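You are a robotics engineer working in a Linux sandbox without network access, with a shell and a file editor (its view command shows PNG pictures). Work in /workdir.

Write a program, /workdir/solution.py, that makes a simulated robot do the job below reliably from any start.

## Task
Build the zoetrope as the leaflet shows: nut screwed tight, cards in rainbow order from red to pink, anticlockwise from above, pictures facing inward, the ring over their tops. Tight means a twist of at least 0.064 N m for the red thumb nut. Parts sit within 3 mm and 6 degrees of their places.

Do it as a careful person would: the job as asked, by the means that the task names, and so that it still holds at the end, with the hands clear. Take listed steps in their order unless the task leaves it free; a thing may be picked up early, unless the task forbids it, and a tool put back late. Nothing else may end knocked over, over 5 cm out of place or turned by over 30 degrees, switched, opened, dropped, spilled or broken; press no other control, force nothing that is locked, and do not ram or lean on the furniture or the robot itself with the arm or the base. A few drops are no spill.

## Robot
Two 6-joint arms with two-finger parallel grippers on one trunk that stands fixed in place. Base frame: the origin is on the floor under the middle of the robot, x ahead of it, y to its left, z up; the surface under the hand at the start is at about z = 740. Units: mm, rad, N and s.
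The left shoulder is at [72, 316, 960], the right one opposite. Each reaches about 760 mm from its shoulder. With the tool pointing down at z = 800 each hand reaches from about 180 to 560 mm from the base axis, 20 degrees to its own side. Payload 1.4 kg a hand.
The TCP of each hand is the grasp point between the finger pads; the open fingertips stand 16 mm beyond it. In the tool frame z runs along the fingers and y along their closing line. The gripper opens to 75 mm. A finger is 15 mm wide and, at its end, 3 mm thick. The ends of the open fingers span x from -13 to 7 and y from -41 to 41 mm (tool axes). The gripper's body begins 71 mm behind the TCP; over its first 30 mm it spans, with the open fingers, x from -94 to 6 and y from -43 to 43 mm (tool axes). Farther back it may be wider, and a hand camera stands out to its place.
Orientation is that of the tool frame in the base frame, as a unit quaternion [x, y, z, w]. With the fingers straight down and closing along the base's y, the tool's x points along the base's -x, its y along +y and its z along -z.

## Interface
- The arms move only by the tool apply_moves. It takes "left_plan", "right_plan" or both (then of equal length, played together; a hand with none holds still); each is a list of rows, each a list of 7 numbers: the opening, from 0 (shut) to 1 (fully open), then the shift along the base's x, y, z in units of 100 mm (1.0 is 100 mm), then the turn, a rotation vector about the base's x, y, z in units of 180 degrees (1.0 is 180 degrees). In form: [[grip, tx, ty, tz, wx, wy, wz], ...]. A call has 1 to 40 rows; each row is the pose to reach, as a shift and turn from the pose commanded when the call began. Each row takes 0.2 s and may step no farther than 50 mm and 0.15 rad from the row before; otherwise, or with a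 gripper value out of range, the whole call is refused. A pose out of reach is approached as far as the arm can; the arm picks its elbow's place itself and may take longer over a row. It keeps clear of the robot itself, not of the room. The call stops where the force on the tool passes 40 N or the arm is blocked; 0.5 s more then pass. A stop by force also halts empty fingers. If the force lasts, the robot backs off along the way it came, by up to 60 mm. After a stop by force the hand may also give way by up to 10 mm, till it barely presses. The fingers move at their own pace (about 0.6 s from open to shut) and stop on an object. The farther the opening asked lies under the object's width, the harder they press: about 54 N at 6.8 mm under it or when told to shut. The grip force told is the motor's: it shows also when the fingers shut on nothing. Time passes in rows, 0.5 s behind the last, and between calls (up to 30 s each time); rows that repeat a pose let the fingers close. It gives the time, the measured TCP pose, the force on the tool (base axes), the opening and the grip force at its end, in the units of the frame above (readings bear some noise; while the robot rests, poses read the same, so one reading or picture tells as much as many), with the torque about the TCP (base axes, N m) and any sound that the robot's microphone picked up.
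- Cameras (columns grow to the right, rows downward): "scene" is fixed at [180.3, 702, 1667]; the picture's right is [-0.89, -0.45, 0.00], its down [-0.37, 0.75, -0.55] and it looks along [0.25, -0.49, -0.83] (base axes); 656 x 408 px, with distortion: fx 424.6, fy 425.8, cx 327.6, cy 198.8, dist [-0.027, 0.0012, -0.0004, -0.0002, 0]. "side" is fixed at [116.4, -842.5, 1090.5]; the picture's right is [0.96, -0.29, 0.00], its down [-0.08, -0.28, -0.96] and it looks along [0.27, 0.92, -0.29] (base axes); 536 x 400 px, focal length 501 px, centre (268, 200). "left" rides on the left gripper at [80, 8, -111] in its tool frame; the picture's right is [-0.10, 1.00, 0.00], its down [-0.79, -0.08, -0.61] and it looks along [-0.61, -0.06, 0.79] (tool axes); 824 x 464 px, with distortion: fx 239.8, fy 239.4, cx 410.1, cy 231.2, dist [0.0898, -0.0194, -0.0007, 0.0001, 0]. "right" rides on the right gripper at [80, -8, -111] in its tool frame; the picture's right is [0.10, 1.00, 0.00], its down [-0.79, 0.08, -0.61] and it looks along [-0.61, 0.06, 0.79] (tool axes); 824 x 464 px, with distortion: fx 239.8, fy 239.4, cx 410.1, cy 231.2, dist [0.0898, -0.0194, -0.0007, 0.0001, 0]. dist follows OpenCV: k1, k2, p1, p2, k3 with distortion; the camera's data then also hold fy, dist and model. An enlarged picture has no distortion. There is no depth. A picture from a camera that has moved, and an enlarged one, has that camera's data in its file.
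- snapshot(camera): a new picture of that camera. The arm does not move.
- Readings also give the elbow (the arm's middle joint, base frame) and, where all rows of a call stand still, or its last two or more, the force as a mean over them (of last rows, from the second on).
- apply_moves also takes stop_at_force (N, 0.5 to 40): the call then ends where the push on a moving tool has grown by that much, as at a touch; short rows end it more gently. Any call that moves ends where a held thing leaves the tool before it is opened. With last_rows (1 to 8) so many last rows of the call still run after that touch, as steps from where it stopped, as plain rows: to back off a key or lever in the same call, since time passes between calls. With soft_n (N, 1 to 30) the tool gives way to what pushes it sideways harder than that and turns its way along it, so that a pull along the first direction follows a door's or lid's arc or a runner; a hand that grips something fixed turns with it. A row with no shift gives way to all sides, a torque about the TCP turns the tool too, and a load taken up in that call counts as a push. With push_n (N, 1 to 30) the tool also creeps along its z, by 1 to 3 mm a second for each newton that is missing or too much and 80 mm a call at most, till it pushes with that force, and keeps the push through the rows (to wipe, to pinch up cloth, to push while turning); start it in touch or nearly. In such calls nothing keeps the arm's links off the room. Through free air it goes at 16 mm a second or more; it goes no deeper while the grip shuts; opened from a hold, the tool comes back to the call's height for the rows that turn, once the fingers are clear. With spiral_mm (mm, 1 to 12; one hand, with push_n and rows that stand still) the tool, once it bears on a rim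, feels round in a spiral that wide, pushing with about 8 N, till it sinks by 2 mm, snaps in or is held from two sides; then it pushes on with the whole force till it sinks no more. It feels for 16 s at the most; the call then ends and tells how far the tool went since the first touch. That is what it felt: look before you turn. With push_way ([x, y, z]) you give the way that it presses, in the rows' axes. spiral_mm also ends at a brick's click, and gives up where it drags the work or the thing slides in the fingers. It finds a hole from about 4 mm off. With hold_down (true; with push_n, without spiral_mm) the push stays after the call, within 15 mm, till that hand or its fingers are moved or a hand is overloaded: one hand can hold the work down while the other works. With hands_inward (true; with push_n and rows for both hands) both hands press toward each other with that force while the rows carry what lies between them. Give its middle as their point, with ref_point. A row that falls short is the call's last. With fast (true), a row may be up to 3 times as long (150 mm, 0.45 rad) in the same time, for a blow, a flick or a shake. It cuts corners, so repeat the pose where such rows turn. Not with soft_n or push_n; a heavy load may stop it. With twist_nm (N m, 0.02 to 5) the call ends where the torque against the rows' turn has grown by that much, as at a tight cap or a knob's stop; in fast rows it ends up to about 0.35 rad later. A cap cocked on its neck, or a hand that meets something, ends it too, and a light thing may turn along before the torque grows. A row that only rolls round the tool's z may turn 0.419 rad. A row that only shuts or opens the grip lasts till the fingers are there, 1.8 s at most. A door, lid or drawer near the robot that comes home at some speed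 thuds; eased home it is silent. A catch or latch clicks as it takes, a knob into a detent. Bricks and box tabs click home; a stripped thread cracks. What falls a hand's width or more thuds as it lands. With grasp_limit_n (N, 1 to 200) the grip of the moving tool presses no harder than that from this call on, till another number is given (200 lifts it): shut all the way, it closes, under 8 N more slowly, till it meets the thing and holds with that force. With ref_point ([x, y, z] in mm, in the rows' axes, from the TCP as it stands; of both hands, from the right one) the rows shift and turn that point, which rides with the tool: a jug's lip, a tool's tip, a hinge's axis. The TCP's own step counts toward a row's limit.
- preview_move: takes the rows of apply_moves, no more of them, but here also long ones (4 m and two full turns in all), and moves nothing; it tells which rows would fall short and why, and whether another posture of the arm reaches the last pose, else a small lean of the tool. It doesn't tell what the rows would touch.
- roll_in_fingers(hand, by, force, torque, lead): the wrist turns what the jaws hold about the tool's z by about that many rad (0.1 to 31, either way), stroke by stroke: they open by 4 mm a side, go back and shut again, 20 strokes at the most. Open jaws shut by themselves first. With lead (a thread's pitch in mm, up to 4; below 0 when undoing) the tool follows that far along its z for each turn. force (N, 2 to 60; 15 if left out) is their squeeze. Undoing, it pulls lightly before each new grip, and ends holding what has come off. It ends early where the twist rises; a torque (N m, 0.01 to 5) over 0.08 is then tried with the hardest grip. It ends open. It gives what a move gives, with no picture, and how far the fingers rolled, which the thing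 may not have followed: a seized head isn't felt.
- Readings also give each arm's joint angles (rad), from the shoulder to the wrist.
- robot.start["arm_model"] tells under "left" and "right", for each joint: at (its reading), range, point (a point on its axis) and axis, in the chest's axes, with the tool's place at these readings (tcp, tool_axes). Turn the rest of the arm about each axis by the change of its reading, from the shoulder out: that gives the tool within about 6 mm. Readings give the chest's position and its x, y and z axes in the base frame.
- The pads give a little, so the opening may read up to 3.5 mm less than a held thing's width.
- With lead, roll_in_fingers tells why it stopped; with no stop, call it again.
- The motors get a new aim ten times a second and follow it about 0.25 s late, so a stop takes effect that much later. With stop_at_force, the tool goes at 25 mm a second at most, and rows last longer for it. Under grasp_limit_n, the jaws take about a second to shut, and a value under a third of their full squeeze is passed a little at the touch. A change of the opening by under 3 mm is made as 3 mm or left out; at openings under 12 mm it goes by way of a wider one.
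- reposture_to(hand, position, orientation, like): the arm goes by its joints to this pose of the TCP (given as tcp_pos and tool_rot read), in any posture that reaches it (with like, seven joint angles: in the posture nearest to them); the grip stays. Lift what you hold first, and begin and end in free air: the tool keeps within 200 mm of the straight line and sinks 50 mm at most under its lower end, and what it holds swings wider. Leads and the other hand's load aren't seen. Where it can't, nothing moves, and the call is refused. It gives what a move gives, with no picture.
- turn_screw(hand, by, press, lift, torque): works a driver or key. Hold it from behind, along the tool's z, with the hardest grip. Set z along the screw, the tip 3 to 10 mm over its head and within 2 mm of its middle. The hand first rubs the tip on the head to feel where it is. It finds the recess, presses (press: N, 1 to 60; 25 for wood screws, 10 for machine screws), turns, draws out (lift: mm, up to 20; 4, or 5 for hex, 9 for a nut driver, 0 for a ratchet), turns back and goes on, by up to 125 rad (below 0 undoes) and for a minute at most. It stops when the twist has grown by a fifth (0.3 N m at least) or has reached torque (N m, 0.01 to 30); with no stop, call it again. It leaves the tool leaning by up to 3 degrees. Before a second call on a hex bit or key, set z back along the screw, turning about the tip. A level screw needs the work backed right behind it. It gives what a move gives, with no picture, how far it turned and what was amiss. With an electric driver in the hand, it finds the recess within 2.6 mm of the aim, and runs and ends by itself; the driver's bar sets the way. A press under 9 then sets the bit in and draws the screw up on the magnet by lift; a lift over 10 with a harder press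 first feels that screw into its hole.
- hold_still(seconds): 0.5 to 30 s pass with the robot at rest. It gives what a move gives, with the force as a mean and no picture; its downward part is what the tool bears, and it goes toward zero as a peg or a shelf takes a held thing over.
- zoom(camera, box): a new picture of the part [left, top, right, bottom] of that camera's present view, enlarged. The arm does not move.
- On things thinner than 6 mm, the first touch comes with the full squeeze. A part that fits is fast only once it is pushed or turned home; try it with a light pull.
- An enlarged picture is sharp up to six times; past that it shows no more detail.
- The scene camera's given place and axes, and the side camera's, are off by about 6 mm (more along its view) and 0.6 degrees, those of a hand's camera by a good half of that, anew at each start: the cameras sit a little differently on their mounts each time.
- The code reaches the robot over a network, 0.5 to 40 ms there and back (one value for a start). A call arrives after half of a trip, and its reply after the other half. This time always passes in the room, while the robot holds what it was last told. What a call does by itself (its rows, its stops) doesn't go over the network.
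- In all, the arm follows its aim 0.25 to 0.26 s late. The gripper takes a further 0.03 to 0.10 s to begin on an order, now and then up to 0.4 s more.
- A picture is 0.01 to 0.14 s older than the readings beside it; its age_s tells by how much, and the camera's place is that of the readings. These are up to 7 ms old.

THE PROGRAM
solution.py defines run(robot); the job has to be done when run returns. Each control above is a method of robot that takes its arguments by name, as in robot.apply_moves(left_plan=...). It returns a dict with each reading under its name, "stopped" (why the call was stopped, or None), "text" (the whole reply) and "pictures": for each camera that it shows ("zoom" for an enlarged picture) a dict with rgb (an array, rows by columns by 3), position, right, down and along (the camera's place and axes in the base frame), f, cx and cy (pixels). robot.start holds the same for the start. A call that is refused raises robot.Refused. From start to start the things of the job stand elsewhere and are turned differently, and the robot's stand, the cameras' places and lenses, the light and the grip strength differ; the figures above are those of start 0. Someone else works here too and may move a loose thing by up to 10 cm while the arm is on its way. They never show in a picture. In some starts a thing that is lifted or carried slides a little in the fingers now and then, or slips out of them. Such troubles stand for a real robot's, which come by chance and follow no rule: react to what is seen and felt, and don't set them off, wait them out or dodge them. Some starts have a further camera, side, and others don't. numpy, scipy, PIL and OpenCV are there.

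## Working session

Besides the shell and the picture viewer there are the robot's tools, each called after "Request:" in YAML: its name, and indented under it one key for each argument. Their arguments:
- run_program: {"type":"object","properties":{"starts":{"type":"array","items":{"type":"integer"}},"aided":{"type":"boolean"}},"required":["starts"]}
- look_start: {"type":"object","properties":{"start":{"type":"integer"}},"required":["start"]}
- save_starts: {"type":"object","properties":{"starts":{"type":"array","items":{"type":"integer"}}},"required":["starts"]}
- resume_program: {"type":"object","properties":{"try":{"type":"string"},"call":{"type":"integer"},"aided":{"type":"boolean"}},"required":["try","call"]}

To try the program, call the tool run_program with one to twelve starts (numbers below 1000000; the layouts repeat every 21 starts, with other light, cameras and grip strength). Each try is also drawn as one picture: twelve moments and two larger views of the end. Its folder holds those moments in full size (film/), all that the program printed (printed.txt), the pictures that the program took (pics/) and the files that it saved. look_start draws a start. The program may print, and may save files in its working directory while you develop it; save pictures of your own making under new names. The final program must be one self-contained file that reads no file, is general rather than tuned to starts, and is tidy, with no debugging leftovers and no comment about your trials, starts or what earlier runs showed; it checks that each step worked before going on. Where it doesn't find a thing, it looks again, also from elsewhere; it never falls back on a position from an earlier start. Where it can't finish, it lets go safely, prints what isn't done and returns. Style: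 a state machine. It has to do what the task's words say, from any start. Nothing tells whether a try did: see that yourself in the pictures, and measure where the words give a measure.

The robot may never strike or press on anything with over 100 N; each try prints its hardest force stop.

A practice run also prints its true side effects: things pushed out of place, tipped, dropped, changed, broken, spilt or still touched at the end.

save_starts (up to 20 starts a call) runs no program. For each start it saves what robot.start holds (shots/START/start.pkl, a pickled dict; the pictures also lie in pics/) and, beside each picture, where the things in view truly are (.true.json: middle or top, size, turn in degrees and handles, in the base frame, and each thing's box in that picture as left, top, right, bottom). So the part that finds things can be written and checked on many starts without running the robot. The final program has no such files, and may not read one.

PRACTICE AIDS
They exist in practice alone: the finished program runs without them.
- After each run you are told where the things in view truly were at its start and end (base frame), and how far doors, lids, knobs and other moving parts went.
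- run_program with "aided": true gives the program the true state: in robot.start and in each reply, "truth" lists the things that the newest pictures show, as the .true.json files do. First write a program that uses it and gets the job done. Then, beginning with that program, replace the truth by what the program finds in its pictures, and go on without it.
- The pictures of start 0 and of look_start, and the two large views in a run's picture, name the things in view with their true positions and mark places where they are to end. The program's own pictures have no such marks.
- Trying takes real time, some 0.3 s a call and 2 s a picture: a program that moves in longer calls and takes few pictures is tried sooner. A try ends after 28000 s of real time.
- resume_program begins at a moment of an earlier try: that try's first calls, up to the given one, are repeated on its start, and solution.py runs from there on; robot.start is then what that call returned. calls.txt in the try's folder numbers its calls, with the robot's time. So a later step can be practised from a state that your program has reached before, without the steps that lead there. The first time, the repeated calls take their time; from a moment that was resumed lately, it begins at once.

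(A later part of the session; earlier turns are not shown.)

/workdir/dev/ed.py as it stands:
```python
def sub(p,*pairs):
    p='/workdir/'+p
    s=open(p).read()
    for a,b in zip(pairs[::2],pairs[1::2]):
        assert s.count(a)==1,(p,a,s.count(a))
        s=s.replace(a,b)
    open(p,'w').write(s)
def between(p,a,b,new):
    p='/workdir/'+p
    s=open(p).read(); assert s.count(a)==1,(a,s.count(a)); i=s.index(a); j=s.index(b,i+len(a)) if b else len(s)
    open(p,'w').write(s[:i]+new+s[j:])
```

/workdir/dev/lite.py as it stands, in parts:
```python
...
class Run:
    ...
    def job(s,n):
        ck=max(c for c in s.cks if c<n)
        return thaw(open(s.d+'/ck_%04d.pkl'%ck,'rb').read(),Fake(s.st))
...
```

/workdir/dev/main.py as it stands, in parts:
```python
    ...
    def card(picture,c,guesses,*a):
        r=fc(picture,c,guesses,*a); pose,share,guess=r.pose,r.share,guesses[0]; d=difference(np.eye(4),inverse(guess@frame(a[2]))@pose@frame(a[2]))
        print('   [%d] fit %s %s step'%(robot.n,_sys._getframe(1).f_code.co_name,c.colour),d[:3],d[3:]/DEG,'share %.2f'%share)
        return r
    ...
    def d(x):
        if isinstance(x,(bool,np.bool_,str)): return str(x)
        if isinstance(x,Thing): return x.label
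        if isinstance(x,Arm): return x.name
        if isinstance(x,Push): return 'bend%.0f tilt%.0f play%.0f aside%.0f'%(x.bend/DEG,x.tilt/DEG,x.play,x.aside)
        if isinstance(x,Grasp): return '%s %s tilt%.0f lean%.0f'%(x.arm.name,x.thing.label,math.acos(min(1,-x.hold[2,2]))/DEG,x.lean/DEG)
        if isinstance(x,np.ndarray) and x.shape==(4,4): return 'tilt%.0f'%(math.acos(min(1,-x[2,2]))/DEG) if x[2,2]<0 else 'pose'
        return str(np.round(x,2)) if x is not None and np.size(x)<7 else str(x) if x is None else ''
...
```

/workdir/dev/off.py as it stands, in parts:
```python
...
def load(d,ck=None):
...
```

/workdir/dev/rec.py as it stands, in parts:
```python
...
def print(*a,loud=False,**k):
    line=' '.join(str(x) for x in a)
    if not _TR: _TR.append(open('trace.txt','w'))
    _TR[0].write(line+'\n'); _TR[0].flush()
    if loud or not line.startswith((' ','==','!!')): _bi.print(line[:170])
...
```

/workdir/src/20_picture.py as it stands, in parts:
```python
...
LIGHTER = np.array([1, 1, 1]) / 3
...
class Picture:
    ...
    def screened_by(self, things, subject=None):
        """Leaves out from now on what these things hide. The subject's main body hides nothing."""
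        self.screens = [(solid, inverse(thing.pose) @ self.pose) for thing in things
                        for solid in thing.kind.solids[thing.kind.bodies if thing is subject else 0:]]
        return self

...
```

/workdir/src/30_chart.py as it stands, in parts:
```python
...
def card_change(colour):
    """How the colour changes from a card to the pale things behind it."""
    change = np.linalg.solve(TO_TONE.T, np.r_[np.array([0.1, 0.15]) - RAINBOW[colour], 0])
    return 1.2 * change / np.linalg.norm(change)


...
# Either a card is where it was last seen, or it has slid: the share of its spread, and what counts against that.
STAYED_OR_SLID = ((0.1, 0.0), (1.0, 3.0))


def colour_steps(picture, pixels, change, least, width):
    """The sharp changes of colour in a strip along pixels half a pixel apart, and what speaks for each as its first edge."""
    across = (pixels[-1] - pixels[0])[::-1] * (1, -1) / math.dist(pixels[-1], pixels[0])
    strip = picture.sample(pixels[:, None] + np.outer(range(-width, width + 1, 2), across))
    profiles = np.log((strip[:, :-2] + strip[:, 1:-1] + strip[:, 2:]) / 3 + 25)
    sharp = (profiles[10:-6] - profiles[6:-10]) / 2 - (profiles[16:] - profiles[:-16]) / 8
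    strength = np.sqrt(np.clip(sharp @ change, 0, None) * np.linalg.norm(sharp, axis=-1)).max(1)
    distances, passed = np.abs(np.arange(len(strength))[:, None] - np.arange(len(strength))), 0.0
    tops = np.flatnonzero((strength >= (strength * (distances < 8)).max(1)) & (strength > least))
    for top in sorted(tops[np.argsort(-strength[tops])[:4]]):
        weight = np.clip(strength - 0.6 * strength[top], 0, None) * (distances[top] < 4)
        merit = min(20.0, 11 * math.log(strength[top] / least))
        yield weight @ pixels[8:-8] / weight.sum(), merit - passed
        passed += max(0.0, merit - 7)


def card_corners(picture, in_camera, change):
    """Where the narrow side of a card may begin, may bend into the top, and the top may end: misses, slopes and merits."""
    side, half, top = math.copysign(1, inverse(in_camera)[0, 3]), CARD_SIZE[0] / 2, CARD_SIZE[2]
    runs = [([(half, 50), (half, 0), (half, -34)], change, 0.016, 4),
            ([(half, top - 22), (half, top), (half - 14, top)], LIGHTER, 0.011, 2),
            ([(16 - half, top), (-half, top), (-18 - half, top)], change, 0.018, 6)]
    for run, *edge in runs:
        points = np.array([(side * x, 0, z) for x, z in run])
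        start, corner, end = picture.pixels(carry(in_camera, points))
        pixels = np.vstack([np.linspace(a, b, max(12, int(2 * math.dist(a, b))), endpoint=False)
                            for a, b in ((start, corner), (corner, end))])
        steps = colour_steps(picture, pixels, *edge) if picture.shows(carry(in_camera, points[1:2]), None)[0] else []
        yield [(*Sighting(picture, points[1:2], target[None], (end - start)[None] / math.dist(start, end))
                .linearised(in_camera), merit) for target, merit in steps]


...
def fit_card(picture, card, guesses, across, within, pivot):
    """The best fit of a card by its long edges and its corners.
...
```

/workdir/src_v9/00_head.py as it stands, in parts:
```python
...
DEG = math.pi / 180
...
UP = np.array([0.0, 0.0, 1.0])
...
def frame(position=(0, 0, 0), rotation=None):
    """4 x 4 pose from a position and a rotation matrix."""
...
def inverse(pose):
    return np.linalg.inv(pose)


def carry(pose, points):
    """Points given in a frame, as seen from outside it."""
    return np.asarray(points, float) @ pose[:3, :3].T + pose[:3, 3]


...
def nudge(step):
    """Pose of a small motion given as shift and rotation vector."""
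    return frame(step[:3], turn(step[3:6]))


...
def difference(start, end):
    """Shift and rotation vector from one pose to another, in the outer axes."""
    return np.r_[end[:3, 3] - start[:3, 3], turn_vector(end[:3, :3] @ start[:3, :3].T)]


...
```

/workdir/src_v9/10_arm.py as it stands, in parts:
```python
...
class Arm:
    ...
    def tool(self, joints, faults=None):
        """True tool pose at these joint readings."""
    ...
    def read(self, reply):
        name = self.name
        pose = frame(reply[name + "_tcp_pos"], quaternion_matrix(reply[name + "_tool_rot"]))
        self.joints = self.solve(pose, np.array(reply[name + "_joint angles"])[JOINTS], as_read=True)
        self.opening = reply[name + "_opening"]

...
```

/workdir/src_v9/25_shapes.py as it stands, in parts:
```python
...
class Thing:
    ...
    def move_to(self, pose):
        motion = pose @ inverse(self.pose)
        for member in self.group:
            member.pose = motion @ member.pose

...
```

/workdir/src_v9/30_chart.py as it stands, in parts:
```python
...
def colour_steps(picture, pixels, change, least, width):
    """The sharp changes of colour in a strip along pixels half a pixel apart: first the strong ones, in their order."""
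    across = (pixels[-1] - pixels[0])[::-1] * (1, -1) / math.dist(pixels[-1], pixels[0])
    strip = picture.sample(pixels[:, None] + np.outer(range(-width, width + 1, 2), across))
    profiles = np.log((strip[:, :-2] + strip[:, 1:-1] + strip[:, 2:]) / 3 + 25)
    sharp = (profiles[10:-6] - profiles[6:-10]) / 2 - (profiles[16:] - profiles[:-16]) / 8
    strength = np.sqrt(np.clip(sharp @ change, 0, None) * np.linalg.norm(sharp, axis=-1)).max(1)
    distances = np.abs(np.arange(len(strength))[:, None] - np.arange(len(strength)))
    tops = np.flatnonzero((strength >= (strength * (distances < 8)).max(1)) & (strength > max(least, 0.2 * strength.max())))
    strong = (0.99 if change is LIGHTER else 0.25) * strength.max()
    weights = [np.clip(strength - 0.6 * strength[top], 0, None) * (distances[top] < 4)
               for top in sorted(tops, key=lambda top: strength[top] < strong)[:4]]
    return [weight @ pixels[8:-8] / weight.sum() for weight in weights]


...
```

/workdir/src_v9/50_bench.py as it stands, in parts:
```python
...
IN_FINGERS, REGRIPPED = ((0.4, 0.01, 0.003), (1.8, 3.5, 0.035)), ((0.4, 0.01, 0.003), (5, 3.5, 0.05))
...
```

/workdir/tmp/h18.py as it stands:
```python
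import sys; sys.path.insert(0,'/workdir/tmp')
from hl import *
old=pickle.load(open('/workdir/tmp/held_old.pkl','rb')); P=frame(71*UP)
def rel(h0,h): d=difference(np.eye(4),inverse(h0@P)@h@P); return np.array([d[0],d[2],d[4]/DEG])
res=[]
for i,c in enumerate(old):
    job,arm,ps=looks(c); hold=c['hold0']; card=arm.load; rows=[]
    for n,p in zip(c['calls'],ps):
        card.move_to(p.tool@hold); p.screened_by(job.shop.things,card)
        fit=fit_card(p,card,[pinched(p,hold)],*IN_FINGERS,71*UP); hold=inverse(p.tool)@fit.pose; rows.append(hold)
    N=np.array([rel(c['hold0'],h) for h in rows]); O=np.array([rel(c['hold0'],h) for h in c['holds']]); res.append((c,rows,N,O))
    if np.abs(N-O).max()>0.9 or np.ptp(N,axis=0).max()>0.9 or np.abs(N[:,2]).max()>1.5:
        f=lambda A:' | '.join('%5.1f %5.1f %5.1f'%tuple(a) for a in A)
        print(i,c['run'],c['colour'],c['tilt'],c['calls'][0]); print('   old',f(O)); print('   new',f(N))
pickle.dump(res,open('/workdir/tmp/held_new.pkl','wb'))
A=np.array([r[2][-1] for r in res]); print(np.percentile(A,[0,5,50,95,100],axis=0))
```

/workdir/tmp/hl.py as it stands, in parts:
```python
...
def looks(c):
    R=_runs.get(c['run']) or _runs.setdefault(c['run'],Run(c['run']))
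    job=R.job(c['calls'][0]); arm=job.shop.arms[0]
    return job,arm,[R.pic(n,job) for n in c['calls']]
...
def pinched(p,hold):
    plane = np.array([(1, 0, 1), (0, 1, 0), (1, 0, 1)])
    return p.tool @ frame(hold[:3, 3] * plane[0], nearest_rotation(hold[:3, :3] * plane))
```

```bash
cd /workdir && sed -i 's/STAYED_OR_SLID = ((0.1, 0.0), (1.0, 3.0))/STAYED_OR_SLID = ((0.2, 0.0), (1.0, 1.0))/' src/30_chart.py && cat > tmp/h21.py <<'E'
import sys; sys.path.insert(0,'/workdir/tmp')
from hl import *
import off
old=pickle.load(open('/workdir/tmp/held_old.pkl','rb')); P=frame(71*UP)
oc=off.card_corners
def spy(*a):
    r=list(oc(*a)); print('   ',[[(round(float(m[0]),1),round(x,1)) for m,j,x in c] for c in r]); return r
off.card_corners=spy
c=old[int(sys.argv[1])]; job,arm,ps=looks(c); card=arm.load; hold=c['hold0']
for n,p in list(zip(c['calls'],ps))[:7]:
    card.move_to(p.tool@hold); p.screened_by(job.shop.things,card)
    fit=fit_card(p,card,[pinched(p,hold)],*IN_FINGERS,71*UP); hold=inverse(p.tool)@fit.pose; print(n,fit.share)
E
python3 tmp/h21.py 11; python3 tmp/h21.py 47
```

```text
    [[(77.1, 1.5), (69.0, 5.0), (52.2, 5.4), (16.0, 20.0)], [(-13.3, 12.2), (-19.7, 12.8), (-26.3, -9.4), (-59.8, -5.8)], [(24.8, 5.4), (7.8, 5.6), (-0.8, 6.3), (-9.4, 20.0)]]
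483 1.0
    [[(40.4, 10.1), (18.2, 6.1), (-0.7, 14.6), (-16.5, 1.6)], [(52.0, 11.1), (21.5, 10.9), (-7.7, 7.6), (-50.0, -13.9)], [(33.6, 5.8), (16.8, 5.1), (9.1, 5.0), (0.1, 20.0)]]
487 0.9
    [[(42.3, 8.7), (7.9, 5.5), (0.3, 18.1), (-24.0, 2.8)], [(38.5, 9.1), (27.6, 7.6), (3.4, 5.1), (-7.6, 7.8)], [(57.6, 4.8), (46.9, 6.9), (33.1, 5.4), (-0.0, 20.0)]]
490 1.0
    [[(31.3, 8.0), (24.7, 8.8), (19.7, 3.0), (0.7, 16.1)], [(49.4, 14.8), (10.2, 3.6), (-10.0, 5.0), (-20.9, -12.5)], [(33.2, 6.4), (24.9, 6.8), (15.9, 5.4), (-0.9, 20.0)]]
493 0.9411764705882353
    [[(47.4, 10.0), (20.0, 6.1), (-1.0, 14.8), (-20.9, 1.8)], [(48.6, 12.9), (37.8, 2.5), (4.4, 3.7), (-10.0, -1.1)], [(57.1, 4.7), (40.8, 4.7), (25.2, 8.0), (-0.0, 19.0)]]
496 0.9
    [[(110.7, 1.3), (53.0, 5.9), (37.3, 1.2), (15.4, 20.0)], [(51.3, 4.8), (-14.0, 14.1), (-29.6, -3.2), (-41.2, -0.2)], []]
586 0.9090909090909091
    [[(98.2, 1.7), (51.5, 0.9), (-1.8, 19.0), (-15.3, 8.0)], [(58.5, 0.9), (31.1, 2.5), (-0.0, 17.4), (-5.7, -6.5)], [(35.9, 0.5), (7.1, 14.9), (-7.7, -6.1), (-26.3, -7.3)]]
590 1.0
    [[(110.3, 1.2), (57.8, 1.9), (-0.3, 20.0), (-24.5, 4.6)], [(53.7, 4.5), (-0.5, 17.6), (-31.5, -5.1), (-44.1, -3.3)], [(16.3, 8.7), (0.5, 14.1), (-17.6, -4.6), (-25.9, -6.6)]]
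593 0.9615384615384616
    [[(107.9, 3.9), (51.4, 3.0), (0.2, 18.1), (-29.1, 8.9)], [(20.9, 3.4), (-0.1, 16.2), (-7.5, -4.3), (-23.3, -2.2)], [(16.6, 5.0), (-0.5, 3.5), (-11.5, 7.9), (-20.2, 0.6)]]
596 0.9696969696969697
```

```bash
cd /workdir && cat > tmp/h22.py <<'E'
import sys; sys.path.insert(0,'/workdir/tmp')
from h17 import *
for K,w in((0,4),(1,2),(2,6)):
    rows=[]
    for s in S:
        if s['K']!=K or not s['calm'] or (K==2 and s['i'] in(8,47,73,74,91,116)): continue
        st=old(s['strip'].astype(np.float32),LIGHTER if K==1 else card_change(s['colour']),w); x=np.arange(len(st))+8; d=np.abs(x-s['at'])
        rows.append((st[d<=4].max(),st[(d>8)&(x<s['at'])].max(initial=0),np.median(st),np.percentile(st,75),s['i']))
    r=np.array(rows); P=lambda a,q:np.percentile(a,q).round(4).tolist()
    print(K,'median',P(r[:,2],[5,50,95,100]),'p75',P(r[:,3],[5,50,95,100]))
    for name,den in(('const',0*r[:,0]+1),('med',r[:,2]+0.002),('p75',r[:,3]),('p75+',r[:,3]+0.003)):
        t,f=np.log(r[:,0]/den),np.log(r[:,1]/den+1e-9)
        print('  ',name,'true',P(np.exp(t),[1,3,10,50]),'false',P(np.exp(f),[10,50,90,97,99]),'sep %.2f'%(np.percentile(t,3)-np.percentile(f,97)))
E
python3 tmp/h22.py
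```

```text
0 median [0.001, 0.002, 0.004, 0.0068] p75 [0.0026, 0.0056, 0.0105, 0.0177]
   const true [0.0256, 0.0477, 0.0742, 0.118] false [0.0078, 0.0149, 0.0252, 0.0346, 0.042] sep 0.32
   med true [5.577, 10.9988, 15.8423, 29.7878] false [2.2902, 3.5467, 5.474, 7.4049, 8.2951] sep 0.40
   p75 true [5.4127, 7.4724, 10.1989, 21.3813] false [1.9871, 2.6559, 3.534, 4.0157, 4.5573] sep 0.62
   p75+ true [2.6245, 5.236, 7.477, 13.7978] false [1.197, 1.7183, 2.3347, 2.7324, 3.0305] sep 0.65
1 median [0.0, 0.0, 0.0009, 0.0021] p75 [0.0021, 0.0043, 0.0076, 0.0111]
   const true [0.0293, 0.0345, 0.0426, 0.0679] false [0.0071, 0.0135, 0.0226, 0.0269, 0.0346] sep 0.25
   med true [13.3282, 15.2983, 18.9548, 30.9491] false [3.3646, 5.9862, 10.8115, 12.9221, 15.6088] sep 0.17
   p75 true [4.1682, 5.0761, 7.3521, 16.0795] false [2.3989, 3.1504, 4.1136, 4.8853, 5.4282] sep 0.04
   p75+ true [3.0857, 3.616, 5.0336, 9.4731] false [1.2646, 1.8142, 2.5037, 2.9469, 3.2305] sep 0.20
2 median [0.0016, 0.0041, 0.0072, 0.0154] p75 [0.0049, 0.0093, 0.0154, 0.0233]
   const true [0.0312, 0.0535, 0.0899, 0.1589] false [0.0141, 0.0232, 0.036, 0.0423, 0.0483] sep 0.23
   med true [4.3623, 6.4497, 11.0164, 27.0581] false [2.2426, 3.8814, 5.9346, 7.4572, 8.9595] sep -0.14
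   p75 true [3.0133, 5.0097, 8.3684, 16.3569] false [1.7677, 2.4873, 3.5269, 4.2048, 5.0164] sep 0.18
   p75+ true [2.5864, 3.6854, 6.5657, 12.6243] false [1.3364, 1.8519, 2.5543, 2.9094, 3.6374] sep 0.24
```

```bash
cd /workdir && cat > tmp/p3.py <<'E'
import sys; sys.path.insert(0,'dev')
from ed import *
sub('src/30_chart.py','def colour_steps(picture, pixels, change, least, width):','def colour_steps(picture, pixels, change, width):',
'''    distances, passed = np.abs(np.arange(len(strength))[:, None] - np.arange(len(strength))), 0.0
    tops = np.flatnonzero((strength >= (strength * (distances < 8)).max(1)) & (strength > least))
''','''    distances = np.abs(np.arange(len(strength))[:, None] - np.arange(len(strength)))
    grain, passed = 1.7 * np.percentile(strength, 75) + 0.005, 0.0
    tops = np.flatnonzero((strength >= (strength * (distances < 8)).max(1)) & (strength > grain))
''','math.log(strength[top] / least)','math.log(strength[top] / grain)',
'change, 0.016, 4)','change, 4)','LIGHTER, 0.011, 2)','LIGHTER, 2)','change, 0.018, 6)','change, 6)')
E
python3 tmp/p3.py; sed -i 's/if np.abs(N-O).max()>0.9 or np.ptp(N,axis=0).max()>0.9 or np.abs(N\[:,2\]).max()>1.5:/if np.abs(N-O).max()>1.3 or np.ptp(N,axis=0).max()>1.3 or np.abs(N[:,2]).max()>1.3:/' tmp/h18.py; python3 tmp/h18.py
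```

```text
8 048_start50 blue 0 352
   old  -0.7  -4.3  -1.1 |  -2.6  -7.6  -3.7 |   0.7 -14.4  -2.6 |  -0.0  -0.1   0.7 |  -1.5  -1.9   0.3 |  -0.6  -3.0   0.1 |  -0.6  -2.8   0.2 |  -3.1  -0.5  -1.5 |  -3.9  -8.9  -4.5 |  -0.4  -3.3   0.3 |   1.7  -4.8   1.7 |  -0.6  -2.8   0.0
   new  -0.2  -0.1   0.4 |  -0.4  -0.1   0.3 |  -0.4   0.0   0.4 |  -0.4  -0.2   0.3 |  -1.3  -2.0   0.4 |  -1.0  -2.4   0.0 |  -1.0  -2.4  -0.0 |  -0.8  -2.5  -0.0 |  -0.8  -2.6  -0.0 |  -0.9  -2.5  -0.0 |  -0.9  -2.5   0.0 |  -0.8  -2.5   0.0
11 048_start50 yellow 0 483
   old  -4.5  -1.8  -0.1 |  -7.9  -5.5   2.0 |  -7.9  -5.5   1.9 |  -7.9  -5.5   2.0 |  -7.9  -5.5   2.0
   new  -4.5  -1.8  -0.1 |  -4.6  -1.9  -0.3 |  -4.7  -1.9  -0.3 |  -4.8  -2.1  -0.2 |  -4.8  -2.1  -0.3
16 048_start51 blue 0 356
   old  -1.3  -4.2  -1.7 |  -1.4  -4.0  -1.8 |  -1.4  -4.0  -1.8
   new  -1.3  -4.2  -1.7 |  -1.3  -4.1  -1.8 |  -1.3  -4.1  -1.8
32 048_start80 blue 12 353
   old   1.0  -0.3  -0.1 |   1.2  -0.7  -0.1 |   1.5  -1.0  -0.2 |   1.6  -1.2  -0.1 |   1.4  -0.8  -0.2
   new   0.3   0.6  -0.3 |   0.3   0.6  -0.4 |   0.4   0.6  -0.6 |   0.4   0.5  -0.6 |   0.6   0.0  -0.5
34 048_start80 green 0 417
   old  -1.2  -1.9  -0.2 |  -0.8  -1.5  -0.4
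   new  -0.2   0.3   0.1 |  -0.3  -0.6  -0.2
39 048_start80 orange 0 591
   old   1.5  -3.6   0.1 |   2.0  -7.0   2.5 |   2.0  -6.9   2.5 |   1.6  -4.0   0.1 |   1.6  -3.9  -0.0 |   1.6  -3.7  -0.2
   new   1.5  -3.6   0.1 |   1.3  -3.6   0.3 |   1.4  -3.5  -0.0 |   1.3  -3.6   0.3 |   1.3  -3.6   0.4 |   1.2  -3.3   0.3
42 050_start48 green 0 395
   old  -1.5  -3.2   0.3 |  -1.4  -3.1   0.2 |  -1.2  -2.9   0.1
   new  -0.4  -1.6   0.4 |  -0.7  -2.1   0.3 |  -0.9  -2.4   0.2
47 050_start48 orange 12 586
   old   1.3   3.0  -1.2 |   1.6   1.3   0.8 |   3.8  -0.3   0.1 |   3.5   0.1  -0.0
   new   1.3   3.0  -1.2 |   3.6  -0.1  -0.1 |   3.7  -0.2   0.1 |   3.7  -0.2   0.0
53 050_start49 pink 0 609
   old   1.0   0.2   0.3 |   1.1   0.0   0.5 |   1.7  -3.5   3.1 |   1.9  -5.3   4.4 |   1.8  -3.9   3.2 |   1.8  -3.9   3.2 |   2.0  -5.8   4.8
   new   0.7   0.6   0.2 |   0.9   0.3   0.3 |   1.1   0.2   0.4 |   1.2  -0.1   0.2 |   1.2  -0.1   0.1 |   1.1  -0.0   0.3 |   1.2  -0.1   0.2
68 050_start67 purple 24 473
   old   0.8   1.1  -0.5 |   0.9   0.1   1.1
   new   0.5   1.3  -0.5 |   0.4   1.5  -0.7
74 050_start80 green 24 462
   old   5.2  -4.5   1.0 |   4.5  -3.8   1.0 |   4.7  -3.7   0.7
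   new   0.3   0.1  -0.9 |   0.3   0.1  -0.8 |   0.4   0.2  -0.9
75 050_start95 blue 0 393
   old   0.6  -1.6  -1.5 |   0.7  -1.6  -1.5
   new   0.6  -1.6  -1.5 |   0.7  -1.6  -1.6
79 050_start95 purple 0 529
   old   1.9  -1.7   0.5 |   2.1  -2.0   0.4 |   2.1  -2.0   0.5
   new   0.9  -0.3   0.2 |   1.3  -0.9   0.2 |   1.5  -1.2   0.6
85 051_start101 green 24 418
   old  -0.6  -1.4  -0.3 |  -0.3  -1.5  -0.4 |   0.0  -3.1   2.0
   new  -0.4  -1.5  -0.2 |  -0.3  -1.5  -0.4 |  -0.4  -1.6  -0.2
91 051_start116 blue 0 388
   old   1.5  -3.1   1.4 |  -0.3   0.9   0.7 |  -0.4   1.2   0.8 |  -0.3   1.1   0.8 |  -0.3   1.0   0.8
   new  -0.1   0.7   0.8 |  -0.2   0.8   0.7 |  -0.3   1.0   0.8 |  -0.3   1.0   0.8 |  -0.3   1.0   0.8
111 051_start86 purple 24 519
   old   0.2  -1.9  -0.4 |   0.0  -2.0  -0.5 |   0.0  -2.0  -0.5 |   0.4  -4.2   2.7 |   0.7  -6.8   6.9 |  -2.3  -5.8   8.9 |  -2.3  -5.2   7.9
   new  -0.1  -1.7  -0.4 |  -0.1  -1.9  -0.5 |  -0.2  -1.9  -0.4 |  -0.1  -1.9  -0.5 |   0.0  -1.9  -0.5 |   0.0  -1.9  -0.5 |  -0.0  -1.9  -0.4
116 051_start88 purple 24 482
   old   2.2  -3.8   0.8 |  -0.3  -1.3  -0.4 |  -0.9  -0.9  -0.6 |  -0.6  -1.1  -0.5
   new  -0.4  -1.3  -0.2 |  -0.4  -1.3  -0.4 |  -0.6  -1.2  -0.4 |  -0.6  -1.1  -0.5
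[[-4.81 -4.84 -1.8 ]
 [-2.72 -3.22 -0.67]
 [-0.16 -0.58  0.02]
 [ 2.81  0.87  0.54]
 [ 4.4   2.09  1.19]]
```

```bash
cd /workdir && cat > tmp/h23.py <<'E'
import sys; sys.path.insert(0,'/workdir/tmp')
from hl import *
import off
ns={}
for f in sorted(glob.glob('/workdir/src_v9/*.py')): exec(compile(open(f).read(),f,'exec'),ns)
res=pickle.load(open('/workdir/tmp/held_new.pkl','rb')); P=frame(71*UP); rng=np.random.default_rng(0)
def rel(h0,h): d=difference(np.eye(4),inverse(h0@P)@h@P); return np.array([d[0],d[2],d[4]/DEG])
E={'old':[], 'new':[]}; who=[]
for i,(c,rows,N,O) in enumerate(res):
    job,arm,ps=looks(c); card=arm.load
    for L in (0,len(ps)-1):
        p=ps[L]; true=rows[-1] if i not in(8,) else rows[L]
        for k in range(2):
            s=np.array([rng.uniform(-2.5,2.5),0,rng.uniform(0,8),0,rng.uniform(-4.5,4.5)*DEG,0]); h=true@P@nudge(s)@inverse(P)
            card.move_to(p.tool@h); p.screened_by(job.shop.things,card)
            for name,f in(('old',ns['fit_card']),('new',fit_card)):
                hh=h
                for _ in range(2):
                    fit=f(p,card,[pinched(p,hh)],*IN_FINGERS,71*UP); hh=inverse(p.tool)@fit.pose
                e=carry(inverse(true)@hh,[(23,0,0),(-23,0,0)])-[(23,0,0),(-23,0,0)]
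                E[name].append(np.r_[rel(true,hh),np.abs(e).max(),fit.share])
            who.append((i,L,s[[0,2]].round(1).tolist(),round(s[4]/DEG,1)))
for k,v in E.items():
    v=np.array(v); print(k,'corner error pct 50/90/97/99',np.percentile(v[:,3],[50,90,97,99]),'>3mm',(v[:,3]>3).sum(),'of',len(v))
for w,e in zip(who,E['new']):
    if e[3]>3: print(w,e)
E
python3 tmp/h23.py
```

```text
old corner error pct 50/90/97/99 [ 0.33  0.96  5.23 10.79] >3mm 34 of 512
new corner error pct 50/90/97/99 [0.35 0.76 2.08 4.91] >3mm 10 of 512
(8, 0, [-1.8, 7.8], np.float64(3.5)) [-4.04  3.4  -2.61  4.52  0.92]
(11, 0, [-0.4, 6.5], np.float64(1.1)) [-4.89 -9.38 -1.39  9.91  1.  ]
(15, 0, [1.8, 2.0], np.float64(-3.2)) [ 1.84  1.73 -3.25  5.91  0.83]
(28, 6, [1.1, 5.2], np.float64(1.0)) [ 2.47 -2.05 -1.07  3.8   0.97]
(32, 4, [1.7, 6.1], np.float64(1.7)) [0.85 4.52 2.73 5.7  0.82]
(47, 0, [-1.7, 6.5], np.float64(-4.3)) [-6.72  8.35 -2.69  9.51  0.79]
(57, 1, [1.8, 5.2], np.float64(-2.0)) [ 1.89 -2.37 -1.17  3.34  1.  ]
(111, 0, [1.2, 7.5], np.float64(-0.9)) [-8.08 14.1   0.83 14.44  0.81]
(116, 3, [2.0, 7.2], np.float64(3.4)) [1.49 3.05 3.61 4.64 1.  ]
(116, 3, [-1.1, 3.3], np.float64(0.1)) [-4.43  4.18 -1.81  4.94  0.97]
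```

```bash
cd /workdir && ls src dev && wc -l src/*
```

```text
dev:
audit.py
base.py
build.py
calls.py
common.py
e1.py
e10.py
e11.py
e12.py
e13.py
e14.py
e15.py
e16.py
e17.py
e18.py
e19.py
e2.py
e20.py
e21.py
e3.py
e4.py
e5.py
e6.py
e7.py
e8.py
e9.py
ed.py
fake.py
final.py
kin.py
kin_core.py
lite.py
main.py
models.py
off.py
plot.py
ps.py
rec.py
replay.py
sheet.py
tr.sh
vis.py
x1.py
x2.py
x3.py
x4.py
y1.py
y2.py

src:
00_head.py
10_arm.py
20_picture.py
25_shapes.py
30_chart.py
40_calibration.py
50_bench.py
55_hands.py
58_workshop.py
60_job.py
   131 src/00_head.py
   353 src/10_arm.py
   274 src/20_picture.py
   151 src/25_shapes.py
   215 src/30_chart.py
   138 src/40_calibration.py
   281 src/50_bench.py
   325 src/55_hands.py
   257 src/58_workshop.py
   614 src/60_job.py
  2739 total
```

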